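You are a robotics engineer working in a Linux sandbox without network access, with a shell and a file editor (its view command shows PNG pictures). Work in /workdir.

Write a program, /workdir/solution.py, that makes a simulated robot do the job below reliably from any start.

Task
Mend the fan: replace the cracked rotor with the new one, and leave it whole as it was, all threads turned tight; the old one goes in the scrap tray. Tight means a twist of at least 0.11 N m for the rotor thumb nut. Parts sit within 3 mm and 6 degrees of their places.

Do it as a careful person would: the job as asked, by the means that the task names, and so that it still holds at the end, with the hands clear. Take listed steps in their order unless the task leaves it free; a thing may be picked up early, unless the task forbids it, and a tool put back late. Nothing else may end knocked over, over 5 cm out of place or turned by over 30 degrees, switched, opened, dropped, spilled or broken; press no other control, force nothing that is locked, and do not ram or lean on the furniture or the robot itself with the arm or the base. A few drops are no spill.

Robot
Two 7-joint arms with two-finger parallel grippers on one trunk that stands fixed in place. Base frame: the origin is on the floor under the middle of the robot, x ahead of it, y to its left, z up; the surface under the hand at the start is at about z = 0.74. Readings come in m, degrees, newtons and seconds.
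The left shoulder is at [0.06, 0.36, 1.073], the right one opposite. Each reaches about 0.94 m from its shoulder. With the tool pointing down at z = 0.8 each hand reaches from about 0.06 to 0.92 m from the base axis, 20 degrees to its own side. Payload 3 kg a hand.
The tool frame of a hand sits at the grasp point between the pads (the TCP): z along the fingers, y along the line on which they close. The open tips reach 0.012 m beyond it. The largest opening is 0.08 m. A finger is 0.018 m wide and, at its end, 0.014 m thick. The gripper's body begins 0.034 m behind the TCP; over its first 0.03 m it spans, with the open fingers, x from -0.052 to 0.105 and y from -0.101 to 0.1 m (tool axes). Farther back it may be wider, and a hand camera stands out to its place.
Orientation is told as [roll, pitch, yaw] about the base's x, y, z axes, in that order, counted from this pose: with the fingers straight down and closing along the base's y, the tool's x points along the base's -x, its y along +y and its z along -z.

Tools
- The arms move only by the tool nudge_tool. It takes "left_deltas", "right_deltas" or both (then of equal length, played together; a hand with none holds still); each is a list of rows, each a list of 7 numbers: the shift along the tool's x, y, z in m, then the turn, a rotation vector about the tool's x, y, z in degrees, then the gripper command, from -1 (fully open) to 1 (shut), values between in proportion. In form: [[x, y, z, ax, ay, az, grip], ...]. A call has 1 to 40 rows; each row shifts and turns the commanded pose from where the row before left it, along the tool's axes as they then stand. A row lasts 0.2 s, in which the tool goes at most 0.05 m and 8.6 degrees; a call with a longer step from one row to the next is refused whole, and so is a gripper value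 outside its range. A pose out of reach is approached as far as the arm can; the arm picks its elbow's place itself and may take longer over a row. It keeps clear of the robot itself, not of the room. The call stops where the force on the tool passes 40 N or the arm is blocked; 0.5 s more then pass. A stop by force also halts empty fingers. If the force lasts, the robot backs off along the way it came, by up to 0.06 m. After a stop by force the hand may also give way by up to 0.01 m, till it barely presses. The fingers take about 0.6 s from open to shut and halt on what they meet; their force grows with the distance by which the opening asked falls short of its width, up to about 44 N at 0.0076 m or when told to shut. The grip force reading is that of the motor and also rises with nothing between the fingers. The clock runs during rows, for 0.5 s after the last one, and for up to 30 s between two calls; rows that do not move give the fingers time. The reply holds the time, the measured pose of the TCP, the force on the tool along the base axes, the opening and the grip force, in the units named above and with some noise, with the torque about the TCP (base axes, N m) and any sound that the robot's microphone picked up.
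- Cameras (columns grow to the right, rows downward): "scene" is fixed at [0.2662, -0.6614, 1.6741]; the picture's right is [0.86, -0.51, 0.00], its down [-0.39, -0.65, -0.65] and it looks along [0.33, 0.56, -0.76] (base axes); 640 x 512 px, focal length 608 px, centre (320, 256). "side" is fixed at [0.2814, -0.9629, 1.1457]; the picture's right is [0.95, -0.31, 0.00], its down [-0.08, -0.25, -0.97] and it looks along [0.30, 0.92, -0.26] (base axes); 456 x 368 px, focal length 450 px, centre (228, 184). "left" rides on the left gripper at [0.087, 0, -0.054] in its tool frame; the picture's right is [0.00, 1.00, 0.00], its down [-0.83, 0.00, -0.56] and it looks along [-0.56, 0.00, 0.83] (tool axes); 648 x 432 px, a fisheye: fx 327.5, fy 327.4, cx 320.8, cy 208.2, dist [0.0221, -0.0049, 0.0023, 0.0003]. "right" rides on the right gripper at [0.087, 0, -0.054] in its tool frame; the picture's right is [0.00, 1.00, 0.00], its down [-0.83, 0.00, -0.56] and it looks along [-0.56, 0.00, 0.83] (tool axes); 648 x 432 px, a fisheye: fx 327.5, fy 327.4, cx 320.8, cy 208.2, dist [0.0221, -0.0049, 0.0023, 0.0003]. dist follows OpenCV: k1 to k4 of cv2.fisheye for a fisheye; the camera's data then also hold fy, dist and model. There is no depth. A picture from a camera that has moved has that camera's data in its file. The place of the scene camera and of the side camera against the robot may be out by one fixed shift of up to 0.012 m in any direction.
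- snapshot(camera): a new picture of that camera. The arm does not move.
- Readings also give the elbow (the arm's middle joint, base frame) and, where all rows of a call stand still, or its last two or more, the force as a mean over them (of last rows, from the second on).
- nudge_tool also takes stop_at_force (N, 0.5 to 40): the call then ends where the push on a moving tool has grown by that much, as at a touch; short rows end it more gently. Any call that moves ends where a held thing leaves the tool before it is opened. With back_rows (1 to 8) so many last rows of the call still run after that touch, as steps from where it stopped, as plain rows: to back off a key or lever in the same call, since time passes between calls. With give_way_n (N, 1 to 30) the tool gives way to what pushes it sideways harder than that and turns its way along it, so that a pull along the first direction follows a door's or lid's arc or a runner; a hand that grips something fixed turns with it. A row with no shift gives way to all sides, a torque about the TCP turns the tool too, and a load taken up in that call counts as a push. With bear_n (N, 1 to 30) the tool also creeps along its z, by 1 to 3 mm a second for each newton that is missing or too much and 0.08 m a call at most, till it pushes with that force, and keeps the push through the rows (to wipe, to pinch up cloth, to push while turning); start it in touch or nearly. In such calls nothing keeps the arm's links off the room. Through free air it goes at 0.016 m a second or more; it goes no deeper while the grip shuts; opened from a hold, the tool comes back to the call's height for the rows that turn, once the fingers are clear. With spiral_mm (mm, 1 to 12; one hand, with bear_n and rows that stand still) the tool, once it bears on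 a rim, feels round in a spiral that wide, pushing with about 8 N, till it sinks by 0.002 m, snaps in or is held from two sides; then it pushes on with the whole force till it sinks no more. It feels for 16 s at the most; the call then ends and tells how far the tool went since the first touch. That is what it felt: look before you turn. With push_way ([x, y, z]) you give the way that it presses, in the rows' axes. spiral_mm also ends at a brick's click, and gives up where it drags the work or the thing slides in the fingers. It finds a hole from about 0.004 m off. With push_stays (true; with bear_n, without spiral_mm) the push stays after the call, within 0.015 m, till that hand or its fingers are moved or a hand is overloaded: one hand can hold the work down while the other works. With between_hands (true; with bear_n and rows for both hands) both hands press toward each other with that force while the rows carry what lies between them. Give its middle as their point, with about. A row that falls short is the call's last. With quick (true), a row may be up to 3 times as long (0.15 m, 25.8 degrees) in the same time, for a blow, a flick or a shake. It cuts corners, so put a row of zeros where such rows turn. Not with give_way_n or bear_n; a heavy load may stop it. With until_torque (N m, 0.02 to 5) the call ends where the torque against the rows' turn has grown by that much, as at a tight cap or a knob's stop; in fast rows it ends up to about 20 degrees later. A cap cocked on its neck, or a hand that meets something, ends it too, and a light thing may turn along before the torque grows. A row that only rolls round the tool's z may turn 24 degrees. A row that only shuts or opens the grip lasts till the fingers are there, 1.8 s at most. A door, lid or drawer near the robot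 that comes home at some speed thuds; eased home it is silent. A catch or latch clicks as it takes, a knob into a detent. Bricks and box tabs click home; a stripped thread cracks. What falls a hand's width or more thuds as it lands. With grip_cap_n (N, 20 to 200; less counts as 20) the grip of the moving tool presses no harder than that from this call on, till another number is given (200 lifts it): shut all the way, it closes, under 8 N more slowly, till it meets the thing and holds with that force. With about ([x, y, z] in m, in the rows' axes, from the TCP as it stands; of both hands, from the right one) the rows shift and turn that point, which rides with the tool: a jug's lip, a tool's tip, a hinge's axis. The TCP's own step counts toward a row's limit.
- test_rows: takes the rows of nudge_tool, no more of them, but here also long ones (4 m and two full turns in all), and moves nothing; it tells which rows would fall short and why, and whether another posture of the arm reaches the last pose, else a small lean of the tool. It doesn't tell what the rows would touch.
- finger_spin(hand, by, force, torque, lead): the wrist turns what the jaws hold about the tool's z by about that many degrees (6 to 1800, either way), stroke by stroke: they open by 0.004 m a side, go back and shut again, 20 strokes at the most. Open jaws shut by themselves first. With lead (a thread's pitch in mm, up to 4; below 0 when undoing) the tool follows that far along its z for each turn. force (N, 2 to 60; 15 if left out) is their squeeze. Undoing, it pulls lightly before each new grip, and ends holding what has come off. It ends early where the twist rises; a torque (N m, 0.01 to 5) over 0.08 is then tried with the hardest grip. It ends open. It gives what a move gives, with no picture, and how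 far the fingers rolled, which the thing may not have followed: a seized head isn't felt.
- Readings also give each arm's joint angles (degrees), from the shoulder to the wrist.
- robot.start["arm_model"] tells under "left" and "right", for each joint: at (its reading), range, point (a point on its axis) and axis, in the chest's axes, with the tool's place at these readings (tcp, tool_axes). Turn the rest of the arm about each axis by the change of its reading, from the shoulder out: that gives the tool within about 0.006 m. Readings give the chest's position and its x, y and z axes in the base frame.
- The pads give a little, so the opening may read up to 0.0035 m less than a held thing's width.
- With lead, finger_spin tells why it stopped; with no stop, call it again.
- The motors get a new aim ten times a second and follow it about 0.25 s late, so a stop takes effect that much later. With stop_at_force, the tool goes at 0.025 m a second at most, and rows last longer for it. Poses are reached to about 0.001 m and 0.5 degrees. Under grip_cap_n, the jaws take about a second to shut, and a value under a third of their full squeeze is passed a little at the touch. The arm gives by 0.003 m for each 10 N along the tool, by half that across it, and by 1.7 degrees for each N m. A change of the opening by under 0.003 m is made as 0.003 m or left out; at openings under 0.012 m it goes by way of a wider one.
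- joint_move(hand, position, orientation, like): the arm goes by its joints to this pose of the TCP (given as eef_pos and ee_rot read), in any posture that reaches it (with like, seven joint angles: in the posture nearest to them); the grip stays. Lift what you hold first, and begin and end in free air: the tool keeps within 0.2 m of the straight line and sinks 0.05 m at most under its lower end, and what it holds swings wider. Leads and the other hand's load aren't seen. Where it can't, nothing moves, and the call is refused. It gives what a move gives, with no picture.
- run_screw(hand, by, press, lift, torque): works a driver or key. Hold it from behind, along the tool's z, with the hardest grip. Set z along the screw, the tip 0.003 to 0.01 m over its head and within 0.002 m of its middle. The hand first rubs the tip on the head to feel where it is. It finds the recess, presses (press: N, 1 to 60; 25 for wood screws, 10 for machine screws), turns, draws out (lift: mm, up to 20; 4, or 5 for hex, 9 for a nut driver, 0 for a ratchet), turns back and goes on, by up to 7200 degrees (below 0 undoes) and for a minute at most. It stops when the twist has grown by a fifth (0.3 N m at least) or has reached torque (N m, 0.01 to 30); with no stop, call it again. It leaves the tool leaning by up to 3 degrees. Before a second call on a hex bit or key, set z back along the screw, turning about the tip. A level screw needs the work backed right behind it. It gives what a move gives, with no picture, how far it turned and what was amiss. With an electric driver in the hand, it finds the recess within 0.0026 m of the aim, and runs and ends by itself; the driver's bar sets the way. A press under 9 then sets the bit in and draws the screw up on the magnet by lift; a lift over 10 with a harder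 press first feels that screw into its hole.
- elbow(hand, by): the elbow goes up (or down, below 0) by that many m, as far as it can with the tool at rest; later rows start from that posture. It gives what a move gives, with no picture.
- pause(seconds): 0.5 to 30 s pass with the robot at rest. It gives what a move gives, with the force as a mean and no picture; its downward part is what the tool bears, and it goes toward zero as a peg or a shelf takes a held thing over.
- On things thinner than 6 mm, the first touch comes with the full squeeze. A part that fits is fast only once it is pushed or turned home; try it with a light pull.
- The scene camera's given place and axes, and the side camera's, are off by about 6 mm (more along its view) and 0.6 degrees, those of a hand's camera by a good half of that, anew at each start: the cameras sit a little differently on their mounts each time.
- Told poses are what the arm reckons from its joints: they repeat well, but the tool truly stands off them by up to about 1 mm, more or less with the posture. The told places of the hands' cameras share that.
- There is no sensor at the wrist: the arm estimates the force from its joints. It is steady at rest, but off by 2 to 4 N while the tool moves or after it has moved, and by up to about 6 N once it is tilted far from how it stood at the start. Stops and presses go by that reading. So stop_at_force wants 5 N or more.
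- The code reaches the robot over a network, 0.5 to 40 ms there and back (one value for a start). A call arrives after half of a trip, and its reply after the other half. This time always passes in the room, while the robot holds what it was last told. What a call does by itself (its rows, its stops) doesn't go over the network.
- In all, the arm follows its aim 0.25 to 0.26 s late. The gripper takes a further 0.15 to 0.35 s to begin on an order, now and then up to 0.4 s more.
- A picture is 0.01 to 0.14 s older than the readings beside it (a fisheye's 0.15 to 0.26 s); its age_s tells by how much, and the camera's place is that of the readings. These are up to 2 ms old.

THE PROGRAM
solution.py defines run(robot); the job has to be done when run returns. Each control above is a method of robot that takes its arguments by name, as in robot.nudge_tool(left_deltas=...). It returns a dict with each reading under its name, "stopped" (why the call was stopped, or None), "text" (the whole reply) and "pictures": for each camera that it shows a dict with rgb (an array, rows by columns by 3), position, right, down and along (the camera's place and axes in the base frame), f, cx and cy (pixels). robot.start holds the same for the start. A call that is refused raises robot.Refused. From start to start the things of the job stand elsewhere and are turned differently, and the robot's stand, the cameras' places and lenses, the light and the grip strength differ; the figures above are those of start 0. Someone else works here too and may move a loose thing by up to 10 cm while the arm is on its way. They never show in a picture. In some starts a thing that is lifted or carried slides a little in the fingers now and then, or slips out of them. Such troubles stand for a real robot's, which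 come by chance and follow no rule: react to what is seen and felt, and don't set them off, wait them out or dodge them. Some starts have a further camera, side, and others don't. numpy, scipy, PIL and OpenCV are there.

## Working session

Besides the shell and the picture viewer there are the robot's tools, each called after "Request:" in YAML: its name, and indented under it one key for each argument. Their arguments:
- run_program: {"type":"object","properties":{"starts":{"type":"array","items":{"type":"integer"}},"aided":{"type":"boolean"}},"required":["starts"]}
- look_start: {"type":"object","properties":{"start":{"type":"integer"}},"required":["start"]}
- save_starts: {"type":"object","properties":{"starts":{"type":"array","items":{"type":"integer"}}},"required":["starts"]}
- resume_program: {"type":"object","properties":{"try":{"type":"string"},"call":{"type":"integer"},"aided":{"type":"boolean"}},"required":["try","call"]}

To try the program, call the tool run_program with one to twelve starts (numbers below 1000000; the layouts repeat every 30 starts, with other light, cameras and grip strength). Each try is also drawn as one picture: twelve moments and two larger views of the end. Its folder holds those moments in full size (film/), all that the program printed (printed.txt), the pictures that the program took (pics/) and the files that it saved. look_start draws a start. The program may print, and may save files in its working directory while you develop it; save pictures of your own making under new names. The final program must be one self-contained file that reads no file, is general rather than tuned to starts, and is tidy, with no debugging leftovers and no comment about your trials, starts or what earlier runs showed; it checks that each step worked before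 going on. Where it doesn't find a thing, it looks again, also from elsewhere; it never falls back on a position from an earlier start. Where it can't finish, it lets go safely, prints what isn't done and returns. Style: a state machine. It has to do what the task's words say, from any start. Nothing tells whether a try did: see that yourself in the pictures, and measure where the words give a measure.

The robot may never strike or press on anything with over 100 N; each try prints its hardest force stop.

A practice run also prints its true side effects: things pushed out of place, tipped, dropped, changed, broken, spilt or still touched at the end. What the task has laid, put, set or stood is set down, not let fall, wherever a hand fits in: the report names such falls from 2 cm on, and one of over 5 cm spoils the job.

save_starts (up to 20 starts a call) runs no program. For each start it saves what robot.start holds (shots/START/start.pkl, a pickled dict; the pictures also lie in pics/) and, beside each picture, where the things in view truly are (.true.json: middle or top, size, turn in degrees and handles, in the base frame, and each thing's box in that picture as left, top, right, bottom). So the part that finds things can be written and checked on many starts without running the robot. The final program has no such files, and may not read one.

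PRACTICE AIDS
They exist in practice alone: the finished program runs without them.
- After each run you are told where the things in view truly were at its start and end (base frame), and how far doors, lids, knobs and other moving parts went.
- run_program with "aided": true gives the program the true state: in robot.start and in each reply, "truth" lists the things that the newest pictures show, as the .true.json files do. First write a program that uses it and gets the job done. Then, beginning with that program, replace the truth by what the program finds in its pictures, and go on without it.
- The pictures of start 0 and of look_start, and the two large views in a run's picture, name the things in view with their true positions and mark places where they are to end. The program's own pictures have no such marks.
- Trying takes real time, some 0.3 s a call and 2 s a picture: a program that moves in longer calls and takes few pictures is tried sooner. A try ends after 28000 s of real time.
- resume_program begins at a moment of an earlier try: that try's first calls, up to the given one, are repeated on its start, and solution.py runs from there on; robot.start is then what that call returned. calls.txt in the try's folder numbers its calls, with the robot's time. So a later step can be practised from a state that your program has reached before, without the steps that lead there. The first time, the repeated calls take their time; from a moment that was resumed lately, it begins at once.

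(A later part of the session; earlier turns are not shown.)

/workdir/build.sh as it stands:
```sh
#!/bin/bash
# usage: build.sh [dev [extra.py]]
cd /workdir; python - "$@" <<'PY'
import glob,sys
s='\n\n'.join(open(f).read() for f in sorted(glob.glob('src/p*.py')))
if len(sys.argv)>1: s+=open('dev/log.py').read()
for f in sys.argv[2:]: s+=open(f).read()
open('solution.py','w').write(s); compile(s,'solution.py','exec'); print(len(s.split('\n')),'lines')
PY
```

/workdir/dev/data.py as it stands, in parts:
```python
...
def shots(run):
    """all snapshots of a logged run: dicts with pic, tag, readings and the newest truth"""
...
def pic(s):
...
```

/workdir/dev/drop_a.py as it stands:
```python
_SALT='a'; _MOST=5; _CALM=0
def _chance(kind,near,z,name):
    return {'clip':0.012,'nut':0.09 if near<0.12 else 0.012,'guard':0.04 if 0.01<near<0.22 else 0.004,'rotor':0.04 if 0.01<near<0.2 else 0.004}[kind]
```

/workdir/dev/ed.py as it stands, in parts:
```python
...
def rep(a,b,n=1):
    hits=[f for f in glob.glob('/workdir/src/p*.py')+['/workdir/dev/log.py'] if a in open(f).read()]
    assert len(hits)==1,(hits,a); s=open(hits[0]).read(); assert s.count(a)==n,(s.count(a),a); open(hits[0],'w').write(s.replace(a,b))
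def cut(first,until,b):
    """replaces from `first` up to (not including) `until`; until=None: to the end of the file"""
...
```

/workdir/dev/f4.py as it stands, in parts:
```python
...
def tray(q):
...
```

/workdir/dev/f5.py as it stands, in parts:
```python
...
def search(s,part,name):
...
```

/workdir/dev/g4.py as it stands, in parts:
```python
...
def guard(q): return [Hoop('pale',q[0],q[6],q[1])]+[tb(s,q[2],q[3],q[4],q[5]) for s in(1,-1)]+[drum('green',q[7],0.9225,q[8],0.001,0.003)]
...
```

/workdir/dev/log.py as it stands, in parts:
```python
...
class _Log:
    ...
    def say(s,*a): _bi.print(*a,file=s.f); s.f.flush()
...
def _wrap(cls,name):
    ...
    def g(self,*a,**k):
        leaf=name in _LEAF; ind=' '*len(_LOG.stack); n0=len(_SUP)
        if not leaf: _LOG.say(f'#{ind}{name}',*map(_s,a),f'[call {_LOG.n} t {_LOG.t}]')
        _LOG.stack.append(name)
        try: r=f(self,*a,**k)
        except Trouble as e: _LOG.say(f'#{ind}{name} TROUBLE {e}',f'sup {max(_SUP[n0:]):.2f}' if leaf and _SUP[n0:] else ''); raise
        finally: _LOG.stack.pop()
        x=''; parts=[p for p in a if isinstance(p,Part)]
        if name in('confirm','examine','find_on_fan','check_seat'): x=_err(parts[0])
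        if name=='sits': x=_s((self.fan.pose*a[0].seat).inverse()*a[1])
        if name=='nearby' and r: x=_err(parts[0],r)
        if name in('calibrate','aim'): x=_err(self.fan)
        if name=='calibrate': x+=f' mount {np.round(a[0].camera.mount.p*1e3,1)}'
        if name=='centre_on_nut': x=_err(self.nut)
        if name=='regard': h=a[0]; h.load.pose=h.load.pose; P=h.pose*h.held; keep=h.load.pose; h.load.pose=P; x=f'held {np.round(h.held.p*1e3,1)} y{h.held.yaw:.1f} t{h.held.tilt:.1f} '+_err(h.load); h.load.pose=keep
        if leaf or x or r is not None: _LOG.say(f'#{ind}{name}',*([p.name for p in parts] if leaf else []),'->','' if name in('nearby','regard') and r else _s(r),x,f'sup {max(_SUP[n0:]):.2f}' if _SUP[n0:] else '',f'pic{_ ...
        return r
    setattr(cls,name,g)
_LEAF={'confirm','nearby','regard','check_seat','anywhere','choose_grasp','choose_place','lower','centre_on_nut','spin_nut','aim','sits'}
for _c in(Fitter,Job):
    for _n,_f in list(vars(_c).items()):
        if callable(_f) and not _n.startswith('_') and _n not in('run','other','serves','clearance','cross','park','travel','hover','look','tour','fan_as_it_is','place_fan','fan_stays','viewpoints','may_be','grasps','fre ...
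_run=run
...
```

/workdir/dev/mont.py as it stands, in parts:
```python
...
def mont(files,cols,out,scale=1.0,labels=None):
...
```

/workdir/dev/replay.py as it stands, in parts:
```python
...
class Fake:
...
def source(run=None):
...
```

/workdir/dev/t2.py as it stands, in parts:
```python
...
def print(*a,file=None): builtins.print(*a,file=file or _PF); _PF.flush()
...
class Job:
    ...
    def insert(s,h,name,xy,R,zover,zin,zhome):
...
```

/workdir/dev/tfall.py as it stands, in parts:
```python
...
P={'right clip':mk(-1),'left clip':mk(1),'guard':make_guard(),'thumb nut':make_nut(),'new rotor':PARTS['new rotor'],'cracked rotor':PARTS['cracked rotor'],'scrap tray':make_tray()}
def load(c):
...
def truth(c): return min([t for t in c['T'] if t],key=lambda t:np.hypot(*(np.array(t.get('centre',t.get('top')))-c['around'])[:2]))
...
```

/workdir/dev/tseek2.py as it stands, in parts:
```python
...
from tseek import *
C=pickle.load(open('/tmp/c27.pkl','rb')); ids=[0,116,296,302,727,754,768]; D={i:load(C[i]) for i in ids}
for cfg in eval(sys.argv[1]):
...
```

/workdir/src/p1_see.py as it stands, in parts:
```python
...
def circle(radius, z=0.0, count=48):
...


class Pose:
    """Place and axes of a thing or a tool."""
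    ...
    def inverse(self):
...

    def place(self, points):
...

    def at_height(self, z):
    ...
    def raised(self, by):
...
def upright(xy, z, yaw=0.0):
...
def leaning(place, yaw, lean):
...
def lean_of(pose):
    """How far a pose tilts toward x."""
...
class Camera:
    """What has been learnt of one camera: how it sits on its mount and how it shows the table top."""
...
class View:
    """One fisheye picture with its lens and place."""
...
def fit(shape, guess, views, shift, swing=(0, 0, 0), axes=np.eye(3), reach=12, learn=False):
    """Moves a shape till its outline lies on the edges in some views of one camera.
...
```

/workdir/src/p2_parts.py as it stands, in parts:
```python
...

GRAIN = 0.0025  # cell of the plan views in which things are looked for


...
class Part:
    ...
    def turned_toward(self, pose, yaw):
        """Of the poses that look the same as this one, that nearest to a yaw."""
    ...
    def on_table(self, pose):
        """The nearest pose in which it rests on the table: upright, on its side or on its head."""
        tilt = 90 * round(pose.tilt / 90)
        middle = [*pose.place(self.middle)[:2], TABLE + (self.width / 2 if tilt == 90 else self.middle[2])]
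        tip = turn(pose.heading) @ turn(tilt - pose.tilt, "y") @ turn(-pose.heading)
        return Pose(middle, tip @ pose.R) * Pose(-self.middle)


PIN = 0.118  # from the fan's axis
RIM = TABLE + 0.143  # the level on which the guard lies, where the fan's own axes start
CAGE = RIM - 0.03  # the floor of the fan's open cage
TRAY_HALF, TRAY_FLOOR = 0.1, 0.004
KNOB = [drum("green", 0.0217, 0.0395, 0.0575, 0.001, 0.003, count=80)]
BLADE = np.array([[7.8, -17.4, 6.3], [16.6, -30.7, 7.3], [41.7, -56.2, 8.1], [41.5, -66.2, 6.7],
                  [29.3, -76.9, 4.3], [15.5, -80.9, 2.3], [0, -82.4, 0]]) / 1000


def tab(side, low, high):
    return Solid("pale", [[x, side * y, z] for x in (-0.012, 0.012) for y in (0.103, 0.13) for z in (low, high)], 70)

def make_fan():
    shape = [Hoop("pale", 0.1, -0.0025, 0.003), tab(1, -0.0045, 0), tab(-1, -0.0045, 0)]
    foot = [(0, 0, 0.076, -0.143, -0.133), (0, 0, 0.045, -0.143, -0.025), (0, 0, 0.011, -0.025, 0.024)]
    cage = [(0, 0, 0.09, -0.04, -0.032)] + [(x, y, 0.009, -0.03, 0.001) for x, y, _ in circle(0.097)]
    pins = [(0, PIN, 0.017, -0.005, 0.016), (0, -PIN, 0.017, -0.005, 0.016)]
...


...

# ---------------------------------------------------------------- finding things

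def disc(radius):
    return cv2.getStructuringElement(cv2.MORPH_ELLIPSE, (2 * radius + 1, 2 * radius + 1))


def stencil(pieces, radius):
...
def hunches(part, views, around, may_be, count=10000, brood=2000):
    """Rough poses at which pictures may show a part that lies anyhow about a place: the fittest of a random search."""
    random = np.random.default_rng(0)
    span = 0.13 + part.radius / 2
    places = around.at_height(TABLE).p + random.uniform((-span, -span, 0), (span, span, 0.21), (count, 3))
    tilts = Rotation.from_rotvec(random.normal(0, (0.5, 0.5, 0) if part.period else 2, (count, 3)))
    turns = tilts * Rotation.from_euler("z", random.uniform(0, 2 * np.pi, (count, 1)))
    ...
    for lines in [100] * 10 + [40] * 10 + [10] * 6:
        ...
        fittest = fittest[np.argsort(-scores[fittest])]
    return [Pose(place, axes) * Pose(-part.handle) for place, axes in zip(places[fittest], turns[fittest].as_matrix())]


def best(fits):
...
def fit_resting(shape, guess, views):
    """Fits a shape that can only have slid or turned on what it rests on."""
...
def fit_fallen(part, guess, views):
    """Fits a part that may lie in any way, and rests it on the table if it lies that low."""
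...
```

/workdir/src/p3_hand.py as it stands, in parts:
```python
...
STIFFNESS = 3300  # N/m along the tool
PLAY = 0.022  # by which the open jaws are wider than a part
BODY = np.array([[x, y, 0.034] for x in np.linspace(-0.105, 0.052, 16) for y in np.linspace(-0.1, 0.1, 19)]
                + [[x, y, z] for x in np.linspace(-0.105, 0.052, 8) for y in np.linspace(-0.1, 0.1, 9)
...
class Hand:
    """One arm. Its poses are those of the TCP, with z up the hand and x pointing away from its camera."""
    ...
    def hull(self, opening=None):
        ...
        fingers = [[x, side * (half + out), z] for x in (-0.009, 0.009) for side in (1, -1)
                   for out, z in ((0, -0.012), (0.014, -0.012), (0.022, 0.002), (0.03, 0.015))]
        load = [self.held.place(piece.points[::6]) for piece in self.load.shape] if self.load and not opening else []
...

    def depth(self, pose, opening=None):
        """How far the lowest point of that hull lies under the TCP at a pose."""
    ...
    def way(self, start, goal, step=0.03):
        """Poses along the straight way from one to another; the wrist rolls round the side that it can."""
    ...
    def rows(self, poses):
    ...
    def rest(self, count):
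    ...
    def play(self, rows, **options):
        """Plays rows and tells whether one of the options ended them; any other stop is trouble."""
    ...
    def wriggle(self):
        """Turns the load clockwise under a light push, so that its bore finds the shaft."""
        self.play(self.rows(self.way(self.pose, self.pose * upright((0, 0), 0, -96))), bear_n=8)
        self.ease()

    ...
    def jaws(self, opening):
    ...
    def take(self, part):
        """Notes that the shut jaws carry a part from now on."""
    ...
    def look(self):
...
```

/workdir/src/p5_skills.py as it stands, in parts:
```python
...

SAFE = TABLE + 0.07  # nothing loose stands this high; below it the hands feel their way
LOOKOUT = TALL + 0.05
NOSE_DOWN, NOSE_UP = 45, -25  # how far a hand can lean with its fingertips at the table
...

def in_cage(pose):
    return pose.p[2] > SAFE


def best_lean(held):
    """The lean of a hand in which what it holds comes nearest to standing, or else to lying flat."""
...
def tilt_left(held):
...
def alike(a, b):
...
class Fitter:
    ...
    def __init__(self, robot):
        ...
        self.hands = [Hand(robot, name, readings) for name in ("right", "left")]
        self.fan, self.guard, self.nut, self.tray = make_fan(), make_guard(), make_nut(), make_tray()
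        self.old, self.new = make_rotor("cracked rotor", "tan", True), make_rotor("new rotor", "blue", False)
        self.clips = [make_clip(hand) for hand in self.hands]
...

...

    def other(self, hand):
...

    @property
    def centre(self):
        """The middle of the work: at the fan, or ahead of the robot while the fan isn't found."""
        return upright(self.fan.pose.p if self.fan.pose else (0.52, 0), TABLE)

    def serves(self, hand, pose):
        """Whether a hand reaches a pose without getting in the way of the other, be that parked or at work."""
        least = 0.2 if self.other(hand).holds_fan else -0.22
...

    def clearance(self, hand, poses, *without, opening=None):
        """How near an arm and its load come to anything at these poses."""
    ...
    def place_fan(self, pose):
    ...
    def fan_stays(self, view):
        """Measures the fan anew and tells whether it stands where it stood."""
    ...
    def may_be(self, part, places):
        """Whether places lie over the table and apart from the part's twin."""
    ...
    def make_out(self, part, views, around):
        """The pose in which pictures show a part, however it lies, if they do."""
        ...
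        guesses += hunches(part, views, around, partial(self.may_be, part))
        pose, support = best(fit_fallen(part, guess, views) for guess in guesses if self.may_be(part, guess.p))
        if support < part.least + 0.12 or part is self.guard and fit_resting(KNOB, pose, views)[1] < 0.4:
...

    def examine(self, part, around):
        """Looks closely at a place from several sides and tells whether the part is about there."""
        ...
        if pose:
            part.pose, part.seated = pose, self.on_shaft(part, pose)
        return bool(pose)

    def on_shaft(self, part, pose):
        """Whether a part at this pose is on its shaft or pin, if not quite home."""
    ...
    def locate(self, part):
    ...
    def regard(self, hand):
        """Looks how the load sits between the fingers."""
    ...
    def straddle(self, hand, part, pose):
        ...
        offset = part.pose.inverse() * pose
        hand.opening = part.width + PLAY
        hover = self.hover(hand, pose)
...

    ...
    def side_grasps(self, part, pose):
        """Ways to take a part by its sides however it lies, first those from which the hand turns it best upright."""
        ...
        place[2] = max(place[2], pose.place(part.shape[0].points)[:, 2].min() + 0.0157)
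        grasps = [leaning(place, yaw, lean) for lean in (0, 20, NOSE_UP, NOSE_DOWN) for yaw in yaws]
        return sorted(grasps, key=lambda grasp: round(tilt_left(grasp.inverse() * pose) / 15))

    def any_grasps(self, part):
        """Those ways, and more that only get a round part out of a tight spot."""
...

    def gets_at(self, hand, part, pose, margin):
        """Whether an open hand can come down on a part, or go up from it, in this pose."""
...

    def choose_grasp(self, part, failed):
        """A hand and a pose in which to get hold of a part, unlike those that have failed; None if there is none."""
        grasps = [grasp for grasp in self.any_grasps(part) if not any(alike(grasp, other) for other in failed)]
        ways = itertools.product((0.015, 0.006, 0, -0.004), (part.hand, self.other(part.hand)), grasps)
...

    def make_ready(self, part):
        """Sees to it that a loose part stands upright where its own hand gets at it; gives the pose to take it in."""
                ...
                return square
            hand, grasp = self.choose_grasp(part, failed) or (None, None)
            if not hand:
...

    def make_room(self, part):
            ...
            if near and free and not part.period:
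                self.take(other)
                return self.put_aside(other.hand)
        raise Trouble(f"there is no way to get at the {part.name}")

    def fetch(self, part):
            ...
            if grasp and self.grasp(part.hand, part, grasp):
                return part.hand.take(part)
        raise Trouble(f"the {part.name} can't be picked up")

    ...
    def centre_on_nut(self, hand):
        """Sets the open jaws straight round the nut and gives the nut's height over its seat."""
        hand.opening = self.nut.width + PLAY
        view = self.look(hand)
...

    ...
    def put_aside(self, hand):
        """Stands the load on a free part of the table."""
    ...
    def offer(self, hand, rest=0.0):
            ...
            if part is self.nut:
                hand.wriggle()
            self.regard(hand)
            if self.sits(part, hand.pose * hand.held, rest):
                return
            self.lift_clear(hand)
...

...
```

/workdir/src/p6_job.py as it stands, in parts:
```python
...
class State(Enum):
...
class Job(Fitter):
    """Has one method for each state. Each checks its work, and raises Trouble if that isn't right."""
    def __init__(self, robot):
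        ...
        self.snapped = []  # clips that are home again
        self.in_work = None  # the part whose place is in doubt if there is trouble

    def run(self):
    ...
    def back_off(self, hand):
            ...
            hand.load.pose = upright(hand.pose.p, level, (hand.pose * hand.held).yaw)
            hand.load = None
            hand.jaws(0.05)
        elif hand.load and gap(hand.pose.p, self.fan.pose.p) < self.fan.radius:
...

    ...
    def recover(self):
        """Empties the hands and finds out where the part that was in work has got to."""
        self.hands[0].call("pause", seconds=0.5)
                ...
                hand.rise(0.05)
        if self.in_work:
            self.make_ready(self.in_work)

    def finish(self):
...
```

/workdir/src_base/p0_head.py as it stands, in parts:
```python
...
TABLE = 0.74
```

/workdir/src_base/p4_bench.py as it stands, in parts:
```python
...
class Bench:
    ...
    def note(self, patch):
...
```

```bash
cd /workdir/dev && python - <<'E'
from ed import *
rep('''        self.play(self.rows(self.way(self.pose, self.pose * upright((0, 0), 0, -96))), bear_n=8)''',
    '''        self.play(self.rows(self.way(self.pose, self.pose * upright((0, 0), 0, -80))) + self.rest(4), bear_n=8)''')
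cut('''        pose, support = best(fit_fallen(part, guess, views)''','    def examine(','''        fits = [fit_fallen(part, guess, views) for guess in guesses]
        if part is self.guard:
            fits = [(pose, support) for pose, support in fits if fit_resting(KNOB, pose, views)[1] > 0.4]
        pose, support = best((pose, support) for pose, support in fits if self.may_be(part, pose.place(part.middle)))
        return part.turned_toward(pose, around.yaw) if support > part.least + 0.12 else None

''')
rep('''            part.pose, part.seated = pose, self.on_shaft(part, pose)
''','''            part.seated = self.on_shaft(part, pose)
            part.pose = (self.fan.pose * part.seat).at_height(pose.p[2]) if part.seated and not part.period else pose
''')
cut('    def any_grasps(','    def gets_at(','')
cut('''        grasps = [grasp for grasp in self.any_grasps''','    def make_ready(','''        sides = self.side_grasps(part, part.pose)
        askew = [leaning(sides[0].p, sides[0].yaw + yaw, lean) * Pose([aside, 0, 0])
                 for aside in (0, 0.005, -0.005) for yaw in (0, 180, 90, 270, 45, 135, 225, 315)
                 for lean in (0, NOSE_UP, NOSE_DOWN) if not part.period]
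        for margin, grasps in ((0.015, sides), (0.005, sides), (0, sides + askew), (-0.004, sides + askew)):
            for hand, grasp in itertools.product((part.hand, self.other(part.hand)), grasps):
                if not any(alike(grasp, other) for other in failed) and self.gets_at(hand, part, grasp, margin):
                    return hand, grasp
        return None, None

''')
rep('''        """A hand and a pose in which to get hold of a part, unlike those that have failed; None if there is none."""''',
    '''        """A hand and a pose, unlike those that have failed, in which to get hold of a part; in a tight spot askew."""''')
rep("self.choose_grasp(part, failed) or (None, None)","self.choose_grasp(part, failed)")
rep('''                self.take(other)
                return self.put_aside(other.hand)''','''                self.locate(other)
                self.take(other)
                self.put_aside(other.hand)
                return''')
rep('''                return part.hand.take(part)''','''                part.hand.take(part)
                return''')
rep('''                hand.wriggle()
            self.regard(hand)
''','''                hand.wriggle()
                self.fan_stays(self.look(hand))
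            self.regard(hand)
''')
rep("self.in_work = None  # the part whose place is in doubt if there is trouble","self.in_work = []  # the parts whose places are in doubt if there is trouble")
rep("                self.in_work = None\n","                self.in_work = []\n")
for p,n in(('part',1),('self.old',1),('self.new',1),('self.nut',1),('self.guard',1),('clip',2)): rep(f"self.in_work = {p}\n",f"self.in_work = [{p}]\n",n)
rep('''            hand.load = None
            hand.jaws(0.05)''','''            if hand.load not in self.in_work:
                self.in_work.insert(0, hand.load)
            hand.load = None
            hand.jaws(0.05)''')
rep('''        if self.in_work:
            self.make_ready(self.in_work)
''','''        for part in self.in_work:
            self.make_ready(part)
        if State.FIT_ROTOR not in self.todo and not self.new.seated:
            self.todo.insert(0, State.FIT_ROTOR)
''')
rep('''"""Empties the hands and finds out where the part that was in work has got to."""''','''"""Empties the hands, finds the parts that were in work, and stands up those that have fallen."""''')
rep("'turning_grasps','gets_at'","'side_grasps','on_shaft','likely_places','make_out','gets_at'")
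rep("_LEAF={'confirm',","_LEAF={'square_grasp','confirm',")
rep("_LOG.say(f'#{ind}{name}',*([p.name","(name!='square_grasp' or 'choose_place' not in _LOG.stack) and _LOG.say(f'#{ind}{name}',*([p.name")
E
cd .. && ./build.sh dev && cat > /tmp/t.py <<'E'
import sys; sys.path.insert(0,'/workdir/dev')
from replay import *; import time,pickle
from tfall import truth
ns=source(); globals().update({k:v for k,v in ns.items() if not k.startswith('__')})
np.set_printoptions(precision=1,suppress=True)
C=pickle.load(open('/tmp/c27.pkl','rb'))
old={}
for i in (0,116,196,296,301,302,329,614,727,754,768,115):
    c=C[i]; job=Job(Fake(c['run'],0)); fan=upright(c['fan'],RIM); job.place_fan(fan)
    job.tray.pose=upright((fan.p[0],fan.p[1]-0.33),TABLE); job.new.pose=upright((fan.p[0],fan.p[1]+0.33),TABLE)
    job.bench.note(((X>fan.p[0]-0.25)&(X<fan.p[0]+0.48)&(abs(Y-fan.p[1])<0.7)).astype(np.uint8))
    job.old.hand=job.tray.hand=job.hands[0]; job.new.hand=job.guard.hand=job.nut.hand=job.hands[1]
    part=next(p for p in job.parts if p.name==c['part'])
    for p in job.parts[:job.parts.index(part)]:
        if p not in job.clips or part not in job.clips: p.seated=False; p.pose=upright((0.9,0.6),TABLE)
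    part.seated=False
    cam=Camera(); p,R,cam.wood=c['cams'][c['cam']]; cam.mount=Pose(p,R); cam.doubt*=0; V=[View(pic(f),cam) for f in c['files']]
    t=truth(c); t0=time.time(); pose=job.make_out(part,V,upright(c['around'],TABLE))
    if not pose: print(i,c['part'],'not found'); continue
    part.pose=pose; Hand.can_go=lambda s,p:True; t1=time.time()
    s=f"{i} {c['part']} err {(pose.place(part.middle)-t['centre'])*1e3} tilt {pose.tilt:.0f}/{t['tilt']} seated {job.on_shaft(part,pose)} {t1-t0:.1f}s"
    for step in range(2):
        h,g=job.choose_grasp(part,[])
        s+=' | '+(f"{h.name} yaw {g.yaw:.0f} lean {lean_of(upright((0,0),0,-g.yaw)*g):.0f} askew {abs(g.R[:,1]@pose.R[:,2]):.1f} left {tilt_left(g.inverse()*pose):.0f} clear {job.clearance(h,[g],part,opening=part.width+PLAY)*1e3:.0f}" if h else 'no way')
        if h or part is not job.nut: break
        job.old.pose=upright((0.9,-0.6),TABLE)
    print(s,f'{time.time()-t1:.1f}s')
E
cd dev && python /tmp/t.py
```

```text
1702 lines
0 thumb nut err [ 2.   2.4 -3.4] tilt 151/152 seated False 1.0s | no way | no way 2.0s
116 thumb nut err [ 1.8 -0.5  1.6] tilt 39/69 seated False 0.9s | no way | left yaw -70 lean 0 askew 0.0 left 14 clear -3 1.6s
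196 thumb nut err [ 1.   1.  -1.3] tilt 22/120 seated False 0.9s | no way | left yaw -50 lean 0 askew 0.3 left 16 clear -4 1.5s
296 right clip err [ 0.4  0.2 -0.5] tilt 90/90 seated False 1.0s | right yaw 137 lean 0 askew 0.0 left 90 clear 27 0.0s
301 left clip err [ 0.8  0.4 -1.6] tilt 1/0 seated True 0.9s | left yaw -85 lean 0 askew 0.0 left 1 clear 3 0.6s
302 guard err [-0.7  0.3 -0.8] tilt 53/53 seated False 1.6s | left yaw 62 lean 53 askew 0.0 left 0 clear 36 0.0s
329 thumb nut err [-2.7  0.4  0.3] tilt 30/39 seated False 0.9s | no way | left yaw -125 lean 0 askew 0.4 left 21 clear -3 1.6s
614 thumb nut err [-0.9 -0.2 -2. ] tilt 27/43 seated False 0.9s | no way | left yaw -10 lean -25 askew 0.3 left 19 clear -4 1.7s
727 guard err [ 0.3 -0.2  0.2] tilt 42/41 seated False 1.6s | left yaw -84 lean -42 askew 0.0 left 0 clear 36 0.0s
754 cracked rotor err [-5.5 -0.7  1. ] tilt 15/15 seated False 3.0s | right yaw 51 lean 15 askew 0.0 left 0 clear 10 0.0s
768 guard err [ 0.7 -0.3 -0.5] tilt 5/5 seated False 1.6s | left yaw -31 lean 5 askew 0.0 left 0 clear 19 0.0s
115 thumb nut err [ 0.4 -0.8 -0.5] tilt 3/0 seated True 0.9s | left yaw -145 lean 0 askew 0.0 left 0 clear 10 0.3s
```

```bash
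cd /workdir/dev && cat > /tmp/t2.py <<'E'
import sys; sys.path.insert(0,'/workdir/dev')
from tfall import *
C=pickle.load(open('/tmp/c27.pkl','rb'))
for i in (0,116,196,329,614):
    c=C[i]; V=load(c); part=P[c['part']]; around=upright(c['around'],TABLE)
    H=hunches(part,V,around,lambda p:1)
    F=[fit(part.shape,g,V,(0.004,)*3,(10,)*3) for g in H]; G=[fit_fallen(part,g,V) for g in H]
    print(i,truth(c)['tilt'],' '.join('%d>%d(%.2f)>%d(%.2f)'%(g.tilt,f[0].tilt,f[1],h[0].tilt,h[1]) for g,f,h in list(zip(H,F,G))[:7]))
E
python /tmp/t2.py
```

```text
0 152 33>30(0.74)>151(0.82) 33>31(0.75)>151(0.87) 32>29(0.82)>150(0.85) 33>31(0.72)>151(0.84) 29>29(0.77)>151(0.78) 33>29(0.75)>152(0.87) 25>28(0.81)>150(0.82)
116 69 135>139(0.42)>41(0.41) 35>37(0.40)>37(0.41) 82>87(0.29)>92(0.30) 52>63(0.39)>111(0.35) 140>139(0.42)>40(0.42) 136>141(0.56)>39(0.56) 52>64(0.44)>108(0.39)
196 120 26>24(0.55)>22(0.62) 28>25(0.53)>21(0.57) 28>26(0.49)>22(0.59) 160>159(0.55)>21(0.59) 159>158(0.57)>20(0.54) 157>159(0.55)>20(0.53) 28>25(0.53)>20(0.57)
329 39 35>33(0.47)>36(0.51) 37>39(0.53)>44(0.55) 32>31(0.55)>29(0.57) 32>31(0.54)>30(0.61) 36>43(0.55)>44(0.56) 32>33(0.60)>33(0.56) 35>38(0.51)>39(0.49)
614 43 20>26(0.57)>26(0.56) 21>23(0.42)>24(0.43) 17>23(0.49)>27(0.57) 24>25(0.47)>24(0.51) 20>26(0.57)>28(0.52) 18>23(0.42)>25(0.54) 21>24(0.53)>27(0.54)
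```

```bash
cd /workdir/dev && python - <<'E'
from ed import *
rep('''    return [Pose(place, axes) * Pose(-part.handle) for place, axes in zip(places[fittest], turns[fittest].as_matrix())]
''','''    poses = [Pose(place, axes) * Pose(-part.handle) for place, axes in zip(places[fittest], turns[fittest].as_matrix())]
    if part.period:
        return poses
    leans = [(yaw, lean) for lean, step in ((0, 360), (30, 60), (60, 36), (90, 30)) for yaw in range(0, 360, step)]
    return [leaning(pose.place(part.middle), *lean) * Pose(-part.middle)
            for pose, lean in zip(itertools.cycle(poses), leans)]
''')
rep('''    """Rough poses at which pictures may show a part that lies anyhow about a place: the fittest of a random search."""
''','''    """Rough poses at which pictures may show a part that lies anyhow about a place: the fittest of a random search.

    Colour alone doesn't tell the axis of a round part, so that is given in many directions.
    """
''')
rep("((0, -0.012), (0.014, -0.012), (0.022, 0.002), (0.03, 0.015))","((0, -0.012), (0.014, -0.012), (0.018, -0.002), (0.022, 0.008), (0.027, 0.02))")
rep('''    cage = [(0, 0, 0.09, -0.04, -0.032)] + [(x, y, 0.009, -0.03, 0.001) for x, y, _ in circle(0.097)]''',
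'''    wall = [(x, y, 0.009, low, high) for radius, low, high in ((0.097, -0.03, -0.016), (0.104, -0.016, 0.001))
            for x, y, _ in circle(radius)]
    cage = [(0, 0, 0.09, -0.04, -0.033), *wall]''')
# the play of the jaws
rep('''    @property
    def handle(self):''','''    @property
    def opening(self):
        """Of the jaws that come round it; there is little room in the fan's cage."""
        return self.width + (0.013 if in_cage(self.pose) and not self.seated else PLAY)

    @property
    def handle(self):''')
rep("PLAY = 0.022  # by which the open jaws are wider than a part\n","")
rep('''GRAIN = 0.0025  # cell of the plan views in which things are looked for
''','''PIN = 0.118  # from the fan's axis
RIM = TABLE + 0.143  # the level on which the guard lies, where the fan's own axes start
CAGE = RIM - 0.03  # the floor of the fan's open cage
SAFE = TABLE + 0.07  # nothing loose stands this high; below it the hands feel their way
TRAY_HALF, TRAY_FLOOR = 0.1, 0.004
PLAY = 0.022  # by which the open jaws are wider than a part


def in_cage(pose):
    return pose.p[2] > SAFE
''')
rep('''        return Pose(middle, tip @ pose.R) * Pose(-self.middle)


PIN = 0.118  # from the fan's axis
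RIM = TABLE + 0.143  # the level on which the guard lies, where the fan's own axes start
CAGE = RIM - 0.03  # the floor of the fan's open cage
TRAY_HALF, TRAY_FLOOR = 0.1, 0.004
''','''        return Pose(middle, tip @ pose.R) * Pose(-self.middle)


''')
rep('''# ---------------------------------------------------------------- finding things

''','''# ---------------------------------------------------------------- finding things

GRAIN = 0.0025  # cell of the plan views in which things are looked for


''')
s=open('/workdir/src/p5_skills.py').read()
s=s.replace("SAFE = TABLE + 0.07  # nothing loose stands this high; below it the hands feel their way\n","").replace('''def in_cage(pose):
    return pose.p[2] > SAFE


''','').replace("part.width + PLAY","part.opening").replace("self.nut.width + PLAY","self.nut.opening")
open('/workdir/src/p5_skills.py','w').write(s)
E
sed -i 's/opening=part.width+PLAY/opening=part.opening/' /tmp/t.py; python /tmp/t.py
```

```text
0 thumb nut err [ 2.1  2.4 -3.3] tilt 151/152 seated False 1.3s | no way | left yaw -91 lean 0 askew 0.5 left 151 clear -3 2.5s
116 thumb nut err [ 0.9  0.3 -0.1] tilt 73/69 seated False 1.2s | no way | left yaw -148 lean 0 askew 0.0 left 90 clear -4 2.2s
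196 thumb nut err [0.2 0.5 0.3] tilt 120/120 seated False 1.2s | no way | left yaw -41 lean 0 askew 0.0 left 95 clear -3 2.5s
296 right clip err [ 0.4  0.2 -0.5] tilt 90/90 seated False 1.4s | right yaw 137 lean 0 askew 0.0 left 90 clear 27 0.0s
301 left clip err [ 0.8  0.4 -1.6] tilt 1/0 seated True 1.2s | left yaw -85 lean 0 askew 0.0 left 1 clear -1 1.8s
302 guard err [-0.7  0.3 -0.8] tilt 53/53 seated False 1.7s | left yaw 62 lean 53 askew 0.0 left 0 clear 36 0.0s
329 thumb nut err [-0.1  0.3 -1.6] tilt 39/39 seated False 1.2s | no way | left yaw -134 lean 0 askew 0.6 left 39 clear -1 2.0s
614 thumb nut err [ 0.1 -0.1 -0.5] tilt 43/43 seated False 1.2s | no way | left yaw -34 lean 0 askew 0.5 left 43 clear -4 2.4s
727 guard err [ 0.3 -0.2  0.2] tilt 42/41 seated False 1.6s | left yaw -84 lean -42 askew 0.0 left 0 clear 36 0.0s
754 cracked rotor err [-5.5 -0.7  1. ] tilt 15/15 seated False 3.0s | right yaw 51 lean 15 askew 0.0 left 0 clear 7 0.0s
768 guard err [ 0.7 -0.3 -0.5] tilt 5/5 seated False 1.6s | left yaw -31 lean 5 askew 0.0 left 0 clear 19 0.0s
115 thumb nut err [ 0.5 -0.8 -0.5] tilt 2/0 seated True 1.2s | left yaw -138 lean 0 askew 0.0 left 0 clear 10 0.4s
```

```bash
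cd /workdir/dev && python - <<'E'
from ed import *
cut('''        askew = [leaning(sides[0].p''','''            for hand, grasp in itertools.product((part.hand, self.other(part.hand)), grasps):''','''        askew = [leaning(sides[0].p, sides[0].yaw + yaw, lean).raised(0.004) * Pose([aside, 0, 0])
                 for aside in (0, 0.005, -0.005) for yaw in (0, 180, 90, 270, 45, 135, 225, 315)
                 for lean in (0, NOSE_UP, NOSE_DOWN) if not part.period]
        for margin, grasps in ((0.015, sides), (0.005, sides), (-0.001, sides), (-0.001, askew), (-0.005, sides + askew)):
''')
rep('''        grasps = [leaning(place, yaw, lean) for lean in (0, 20, NOSE_UP, NOSE_DOWN) for yaw in yaws]
''','''        grasps = [leaning(place, yaw, lean).raised(higher)
                  for higher in (0, 0.006 * in_cage(pose)) for lean in (0, 20, NOSE_UP, NOSE_DOWN) for yaw in yaws]
''')
E
cat >> /tmp/t.py <<'E'
    if i in(296,):
        for g in job.side_grasps(part,pose)[:6]: print('   ',g.p.round(3).tolist(),round(g.yaw),round(g.tilt),[bool(job.serves(h,g)) for h in job.hands],round(job.clearance(job.hands[0],[g],part,opening=0.04),3),round(g.p[2]-job.hands[0].depth(g,0.04),4))
E
python /tmp/t.py | cut -c1-170
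```

```text
0 thumb nut err [ 2.1  2.4 -3.3] tilt 151/152 seated False 1.3s | no way | left yaw -91 lean 0 askew 0.5 left 151 clear -2 3.0s
116 thumb nut err [ 0.9  0.3 -0.1] tilt 73/69 seated False 1.2s | no way | left yaw -103 lean 0 askew 0.7 left 73 clear -1 2.5s
196 thumb nut err [0.2 0.5 0.3] tilt 120/120 seated False 1.3s | no way | left yaw -41 lean 0 askew 0.0 left 95 clear 3 2.3s
296 right clip err [ 0.4  0.2 -0.5] tilt 90/90 seated False 1.4s | right yaw 137 lean 0 askew 0.0 left 90 clear 27 0.0s
    [0.592, -0.446, 0.755] -43 25 [True, False] -0.004 0.7408
    [0.592, -0.446, 0.755] 137 45 [True, False] -0.002 0.7406
    [0.592, -0.446, 0.755] -43 25 [True, False] -0.004 0.7408
    [0.592, -0.446, 0.755] 137 45 [True, False] -0.002 0.7406
    [0.592, -0.446, 0.755] 137 0 [True, False] 0.027 0.7435
    [0.592, -0.446, 0.755] -43 0 [True, False] 0.027 0.7435
301 left clip err [ 0.8  0.4 -1.6] tilt 1/0 seated True 1.2s | left yaw 65 lean 0 askew 0.0 left 1 clear -4 2.9s
302 guard err [-0.7  0.3 -0.8] tilt 53/53 seated False 1.6s | left yaw 62 lean 53 askew 0.0 left 0 clear 36 0.0s
329 thumb nut err [-0.1  0.3 -1.6] tilt 39/39 seated False 1.2s | no way | left yaw -134 lean 0 askew 0.6 left 39 clear 3 1.9s
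614 thumb nut err [ 0.1 -0.1 -0.5] tilt 43/43 seated False 1.3s | no way | left yaw -169 lean 45 askew 0.0 left 90 clear -5 3.0s
727 guard err [ 0.3 -0.2  0.2] tilt 42/41 seated False 1.7s | left yaw -84 lean -42 askew 0.0 left 0 clear 36 0.0s
754 cracked rotor err [-5.5 -0.7  1. ] tilt 15/15 seated False 3.1s | right yaw 51 lean 15 askew 0.0 left 0 clear 7 0.0s
768 guard err [ 0.7 -0.3 -0.5] tilt 5/5 seated False 1.6s | left yaw -31 lean 5 askew 0.0 left 0 clear 19 0.0s
115 thumb nut err [ 0.5 -0.8 -0.5] tilt 2/0 seated True 1.3s | left yaw -138 lean 0 askew 0.0 left 0 clear 10 0.8s
```

```bash
cd /workdir && ./build.sh dev dev/drop.py dev/drop_a.py
```

```text
1754 lines
```

Request:
run_program:
  starts: [0,19,20,26]
  aided: true

```text
start 0: the program ran to its end; ended at 1907 s after 1396 calls; force stops 0; side effects: none; picture: runs/030_start0/film.png
truly, at the start (base frame, m): new rotor middle [0.675, 0.338, 0.757], turned -151.0 degrees; fan guard middle [0.51, 0.05, 0.912], turned -90.0 degrees; rotor thumb nut middle [0.51, 0.05, 0.904], turned -90.0 degrees; guard clip middle [0.51, 0.168, 0.897], turned -90.0 degrees; guard clip middle [0.51, -0.068, 0.897], turned -90.0 degrees; cracked rotor middle [0.51, 0.043, 0.877], turned -90.0 degrees; tfan scrap top [0.465, -0.232, 0.744], turned -119.0 degrees; table fan middle [0.51, 0.05, 0.823], turned -90.0 degrees
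truly, at the end (base frame, m): new rotor middle [0.511, 0.043, 0.877], turned -95.0 degrees; fan guard middle [0.512, 0.05, 0.912], turned -96.0 degrees; rotor thumb nut middle [0.512, 0.05, 0.904], turned -51.0 degrees; guard clip middle [0.523, 0.167, 0.897], turned 156.0 degrees; guard clip middle [0.5, -0.068, 0.897], turned -93.0 degrees; cracked rotor middle [0.464, -0.238, 0.761], turned -90.0 degrees; tfan scrap top [0.465, -0.232, 0.744], turned -119.0 degrees; scrap tray middle [0.465, -0.232, 0.751], turned -119.0 degrees; leaflet middle [0.798, -0.358, 0.873], turned -93.0 degrees
DROP thumb nut at r 0.08 z 0.95 -> [0.532, 0.117, 0.864] r 0.07 tilt 173
Trouble trying to undo the thumb nut: the left hand has lost its hold.
DROP thumb nut at r 0.38 z 0.92 -> [0.623, 0.367, 0.75] r 0.34 tilt 0
Trouble trying to screw the thumb nut on: the left hand has lost its hold.
DROP thumb nut at r 0.22 z 0.93 -> [0.581, 0.249, 0.75] r 0.21 tilt 0
Trouble trying to screw the thumb nut on: the left hand has lost its hold.
DROP left clip at r 0.36 z 0.89 -> [0.518, 0.417, 0.75] r 0.37 tilt 0
Trouble trying to push the clips on: the left hand has lost its hold.
DROP left clip at r 0.51 z 1.01 -> [0.439, 0.632, 0.749] r 0.59 tilt 90
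Trouble trying to push the clips on: the left hand has lost its hold.
The fan is mended.
calls 1396 pics 261 t 1906.5 cpu 183

start 19: the program ran to its end; ended at 899 s after 486 calls; force stops 0; side effects: none; picture: runs/030_start19/film.png
truly, at the start (base frame, m): new rotor middle [0.39, 0.264, 0.757], turned 90.0 degrees; fan guard middle [0.46, 0.0, 0.912], turned -90.0 degrees; rotor thumb nut middle [0.46, 0.0, 0.904], turned -90.0 degrees; guard clip middle [0.46, 0.118, 0.897], turned -90.0 degrees; guard clip middle [0.46, -0.118, 0.897], turned -90.0 degrees; cracked rotor middle [0.46, -0.006, 0.877], turned -90.0 degrees; tfan scrap top [0.442, -0.312, 0.744], turned -106.0 degrees; table fan middle [0.46, 0.0, 0.823], turned -90.0 degrees; leaflet middle [0.773, -0.267, 0.873], turned -81.0 degrees; scrap tray middle [0.442, -0.312, 0.751], turned -106.0 degrees
truly, at the end (base frame, m): new rotor middle [0.461, 0.023, 0.91], turned -87.0 degrees; fan guard middle [0.668, 0.408, 0.769], turned -90.0 degrees; rotor thumb nut middle [0.57, 0.23, 0.75], turned 21.0 degrees; guard clip middle [0.432, 0.469, 0.75], turned -91.0 degrees; guard clip middle [0.605, -0.458, 0.75], turned -132.0 degrees; cracked rotor middle [0.442, -0.319, 0.761], turned -91.0 degrees; tfan scrap top [0.442, -0.312, 0.744], turned -106.0 degrees; scrap tray middle [0.442, -0.312, 0.751], turned -106.0 degrees; leaflet middle [0.773, -0.267, 0.873], turned -81.0 degrees
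DROP right clip at r 0.47 z 1.01 -> [0.605, -0.458, 0.75] r 0.48 tilt 0
Trouble trying to pull the clips off: the right hand has lost its hold.
DROP guard at r 0.03 z 0.99 -> [0.476, 0.036, 0.911] r 0.04 tilt 1
Trouble trying to lift the guard off: the left hand has lost its hold.
DROP thumb nut at r 0.00 z 0.93 -> [0.461, 0.0, 0.912] r 0.00 tilt 0
Trouble trying to undo the thumb nut: the left hand has lost its hold.
DROP new rotor at r 0.01 z 0.97 -> [0.461, 0.029, 0.91] r 0.03 tilt 45
Trouble trying to put the new rotor on: the left hand has lost its hold.
Trouble trying to put things in order: there is no way to get at the new rotor.
Trouble trying to put things in order: there is no way to get at the new rotor.
Trouble trying to put things in order: there is no way to get at the new rotor.
Trouble trying to put things in order: there is no way to get at the new rotor.
Trouble trying to put things in order: there is no way to get at the new rotor.
Trouble trying to put things in order: there is no way to get at the new rotor.
Trouble trying to put things in order: there is no way to get at the new rotor.
Trouble trying to put things in order: there is no way to get at the new rotor.
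Not done: put the new rotor on; screw the thumb nut on; tighten the thumb nut; put the guard on; push the clips on; check the work.
calls 486 pics 109 t 899.1 cpu 91

start 20: the program ran to its end; ended at 1612 s after 904 calls; force stops 0; side effects: none; picture: runs/030_start20/film.png
truly, at the start (base frame, m): new rotor middle [0.617, 0.342, 0.757], turned -16.0 degrees; fan guard middle [0.56, 0.0, 0.912], turned -90.0 degrees; rotor thumb nut middle [0.56, 0.0, 0.904], turned -90.0 degrees; guard clip middle [0.56, 0.118, 0.897], turned -90.0 degrees; guard clip middle [0.56, -0.118, 0.897], turned -90.0 degrees; cracked rotor middle [0.56, -0.006, 0.877], turned -90.0 degrees; tfan scrap top [0.57, -0.306, 0.744], turned -76.0 degrees; table fan middle [0.56, 0.0, 0.823], turned -90.0 degrees; leaflet middle [0.816, -0.182, 0.873], turned -90.0 degrees; scrap tray middle [0.57, -0.306, 0.751], turned -76.0 degrees
truly, at the end (base frame, m): new rotor middle [0.568, 0.004, 0.877], turned 27.0 degrees; fan guard middle [0.56, 0.001, 0.912], turned -93.0 degrees; rotor thumb nut middle [0.561, 0.001, 0.904], turned 109.0 degrees; guard clip middle [0.568, 0.119, 0.897], turned -94.0 degrees; guard clip middle [0.555, -0.117, 0.897], turned -91.0 degrees; cracked rotor middle [0.57, -0.313, 0.761], turned -90.0 degrees; tfan scrap top [0.57, -0.306, 0.744], turned -76.0 degrees; scrap tray middle [0.57, -0.306, 0.751], turned -76.0 degrees
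DROP left clip at r 0.24 z 0.91 -> [0.503, 0.237, 0.75] r 0.24 tilt 0
Trouble trying to pull the clips off: the left hand has lost its hold.
DROP thumb nut at r 0.00 z 0.93 -> [0.561, 0.0, 0.912] r 0.00 tilt 0
Trouble trying to undo the thumb nut: the left hand has lost its hold.
DROP thumb nut at r 0.03 z 0.95 -> [0.559, 0.071, 0.862] r 0.07 tilt 36
Trouble trying to undo the thumb nut: the left hand has lost its hold.
Trouble trying to put things in order: there is no way to get at the thumb nut.
DROP thumb nut at r 0.08 z 0.95 -> [0.532, 0.061, 0.864] r 0.07 tilt 2
Trouble trying to put things in order: the right hand has lost its hold.
DROP thumb nut at r 0.07 z 0.92 -> [0.538, 0.052, 0.864] r 0.06 tilt 2
Trouble trying to put things in order: the left hand has lost its hold.
The fan is mended.
calls 904 pics 204 t 1612.0 cpu 120

start 26: the program ran to its end; ended at 883 s after 447 calls; force stops 0; side effects: tfan cracked was dropped, not set down; picture: runs/030_start26/film.png
truly, at the start (base frame, m): new rotor middle [0.473, 0.329, 0.757], turned -92.0 degrees; fan guard middle [0.46, 0.0, 0.912], turned -90.0 degrees; rotor thumb nut middle [0.46, 0.0, 0.904], turned -90.0 degrees; guard clip middle [0.46, 0.118, 0.897], turned -90.0 degrees; guard clip middle [0.46, -0.118, 0.897], turned -90.0 degrees; cracked rotor middle [0.46, -0.006, 0.877], turned -90.0 degrees; tfan scrap top [0.473, -0.331, 0.744], turned -107.0 degrees; leaflet middle [0.799, -0.37, 0.873], turned -95.0 degrees; table fan middle [0.46, 0.0, 0.823], turned -90.0 degrees; scrap tray middle [0.473, -0.331, 0.751], turned -107.0 degrees
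truly, at the end (base frame, m): new rotor middle [0.473, 0.329, 0.757], turned -92.0 degrees; fan guard middle [0.663, 0.204, 0.769], turned -89.0 degrees; rotor thumb nut middle [0.405, 0.527, 0.75], turned 27.0 degrees; guard clip middle [0.62, 0.458, 0.75], turned -90.0 degrees; guard clip middle [0.42, -0.538, 0.75], turned -90.0 degrees; cracked rotor middle [0.494, -0.143, 0.757], turned -72.0 degrees; tfan scrap top [0.473, -0.331, 0.744], turned -107.0 degrees; scrap tray middle [0.473, -0.331, 0.751], turned -107.0 degrees; leaflet middle [0.799, -0.37, 0.873], turned -95.0 degrees
DROP guard at r 0.28 z 1.01 -> [0.663, 0.204, 0.769] r 0.29 tilt 0
Trouble trying to lift the guard off: the left hand has lost its hold.
DROP thumb nut at r 0.00 z 0.93 -> [0.461, 0.0, 0.912] r 0.00 tilt 0
Trouble trying to undo the thumb nut: the left hand has lost its hold.
DROP thumb nut at r 0.12 z 0.95 -> [0.429, 0.226, 0.754] r 0.23 tilt 90
Trouble trying to undo the thumb nut: the left hand has lost its hold.
DROP cracked rotor at r 0.19 z 0.98 -> [0.492, -0.137, 0.757] r 0.14 tilt 0
Trouble trying to lay the cracked rotor in the scrap tray: the right hand has lost its hold.
Trouble trying to put things in order: there is no way to get at the cracked rotor.
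Trouble trying to put things in order: there is no way to get at the cracked rotor.
Trouble trying to put things in order: there is no way to get at the cracked rotor.
Trouble trying to put things in order: there is no way to get at the cracked rotor.
Trouble trying to put things in order: there is no way to get at the cracked rotor.
Trouble trying to put things in order: there is no way to get at the cracked rotor.
Trouble trying to put things in order: there is no way to get at the cracked rotor.
Trouble trying to put things in order: there is no way to get at the cracked rotor.
Not done: lay the cracked rotor in the scrap tray; put the new rotor on; screw the thumb nut on; tighten the thumb nut; put the guard on; push the clips on; check the work.
calls 447 pics 107 t 883.4 cpu 89
```

```bash
cd /workdir; for s in 19 26; do grep -E '^#' runs/030_start$s/log.txt | grep -A12 "DROP .*rotor" | grep -E "examine ->|choose_grasp" | cut -c1-170; done; grep -E '^#' runs/030_start20/log.txt | grep -A110 "DROP thumb nut at r 0.03" | grep -E "examine ->|choose_grasp|make_room|TROUBLE|DROP|grasp ->" | cut -c1-170; cd dev; python - <<'E'
from data import *; from mont import mont
ims=[]
for r in('030_start19','030_start26'):
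    S=shots(r); ims+=[S[-1]['file'],S[-2]['file']]
mont(ims,2,'/tmp/m.png',0.8)
E
```

```text
#   examine -> True (0.4592 0.0160 0.8929 y2.4 t45.1) err 0.0 -1.5 54.9 y-0.6 truetilt 45 sup 0.66 pic88
#  choose_grasp new rotor -> [None None]   pic88
#   examine -> True (0.4926 -0.1360 0.7400 y18.2 t0.0) err 0.6 0.8 0.0 y0.2 sup 0.38 pic83
#   examine -> True (0.4923 -0.1361 0.7400 y18.2 t0.0) err 0.3 0.7 0.0 y0.2 sup 0.46 pic86
#  choose_grasp cracked rotor -> [None None]   pic86
# DROP thumb nut at r 0.03 z 0.95 -> [0.559, 0.071, 0.862] r 0.07 tilt 36
#  put_aside TROUBLE the left hand has lost its hold 
# remove TROUBLE the left hand has lost its hold 
#undo_nut TROUBLE the left hand has lost its hold 
#   examine -> True (0.5524 0.0708 0.8546 y33.0 t35.2) err -0.9 0.2 11.6 truetilt 36 sup 0.81 pic53
#  choose_grasp thumb nut -> [None None]   pic53
#  make_room thumb nut [call 255 t 565.8]
#    examine -> True (0.5591 0.0009 0.8600 y-0.8 t0.1) err -1.0 0.4 -0.0 y0.2 sup 0.62 pic56
#    grasp -> True  sup 0.54 pic60
#   examine -> True (0.5524 0.0706 0.8547 y26.9 t37.6) err -0.5 0.2 12.7 truetilt 39 sup 0.79 pic64
#  choose_grasp thumb nut -> [left (0.5608 0.0664 0.8696 y-84.5 t0.0)]   pic64
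#  grasp -> False  sup 0.75 pic66
#   examine -> True (0.5514 0.0704 0.8543 y15.5 t42.8) err -0.8 -0.2 12.3 truetilt 39 sup 0.81 pic69
#  choose_grasp thumb nut -> [left (0.5603 0.0709 0.8687 y-131.8 t0.0)]   pic69
#  grasp -> False  sup 0.77 pic70
#   examine -> True (0.5523 0.0705 0.8547 y13.6 t39.3) err -0.4 0.2 12.7 truetilt 40 sup 0.79 pic73
#  choose_grasp thumb nut -> [left (0.5605 0.0713 0.8695 y-84.0 t45.0)]   pic73
#  grasp -> False  sup 0.92 pic74
#   examine -> True (0.5523 0.0707 0.8546 y10.6 t38.5) err -0.5 0.1 12.6 truetilt 40 sup 0.77 pic77
#  choose_grasp thumb nut -> [left (0.5604 0.0713 0.8694 y49.2 t0.0)]   pic77
#  grasp -> False  sup 0.92 pic78
#   examine -> True (0.5513 0.0705 0.8543 y11.8 t44.4) err -0.8 -0.0 12.3 truetilt 40 sup 0.78 pic81
#  choose_grasp thumb nut -> [right (0.5603 0.0711 0.8685 y93.8 t0.0)]   pic81
#  grasp -> False  sup 0.80 pic82
#   examine -> True (0.5526 0.0710 0.8548 y9.0 t37.8) err -0.3 -0.6 12.8 truetilt 41 sup 0.72 pic85
#  choose_grasp thumb nut -> [left (0.5602 0.0766 0.8697 y-86.2 t0.0)]   pic85
#  grasp -> False  sup 0.53 pic86
#   examine -> True (0.5513 0.0709 0.8542 y15.2 t44.6) err -0.7 -0.5 12.2 truetilt 41 sup 0.76 pic89
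#  choose_grasp thumb nut -> [None None]   pic89
#  make_room thumb nut [call 406 t 792.7]
#  make_room TROUBLE there is no way to get at the thumb nut 
# make_ready TROUBLE there is no way to get at the thumb nut 
```

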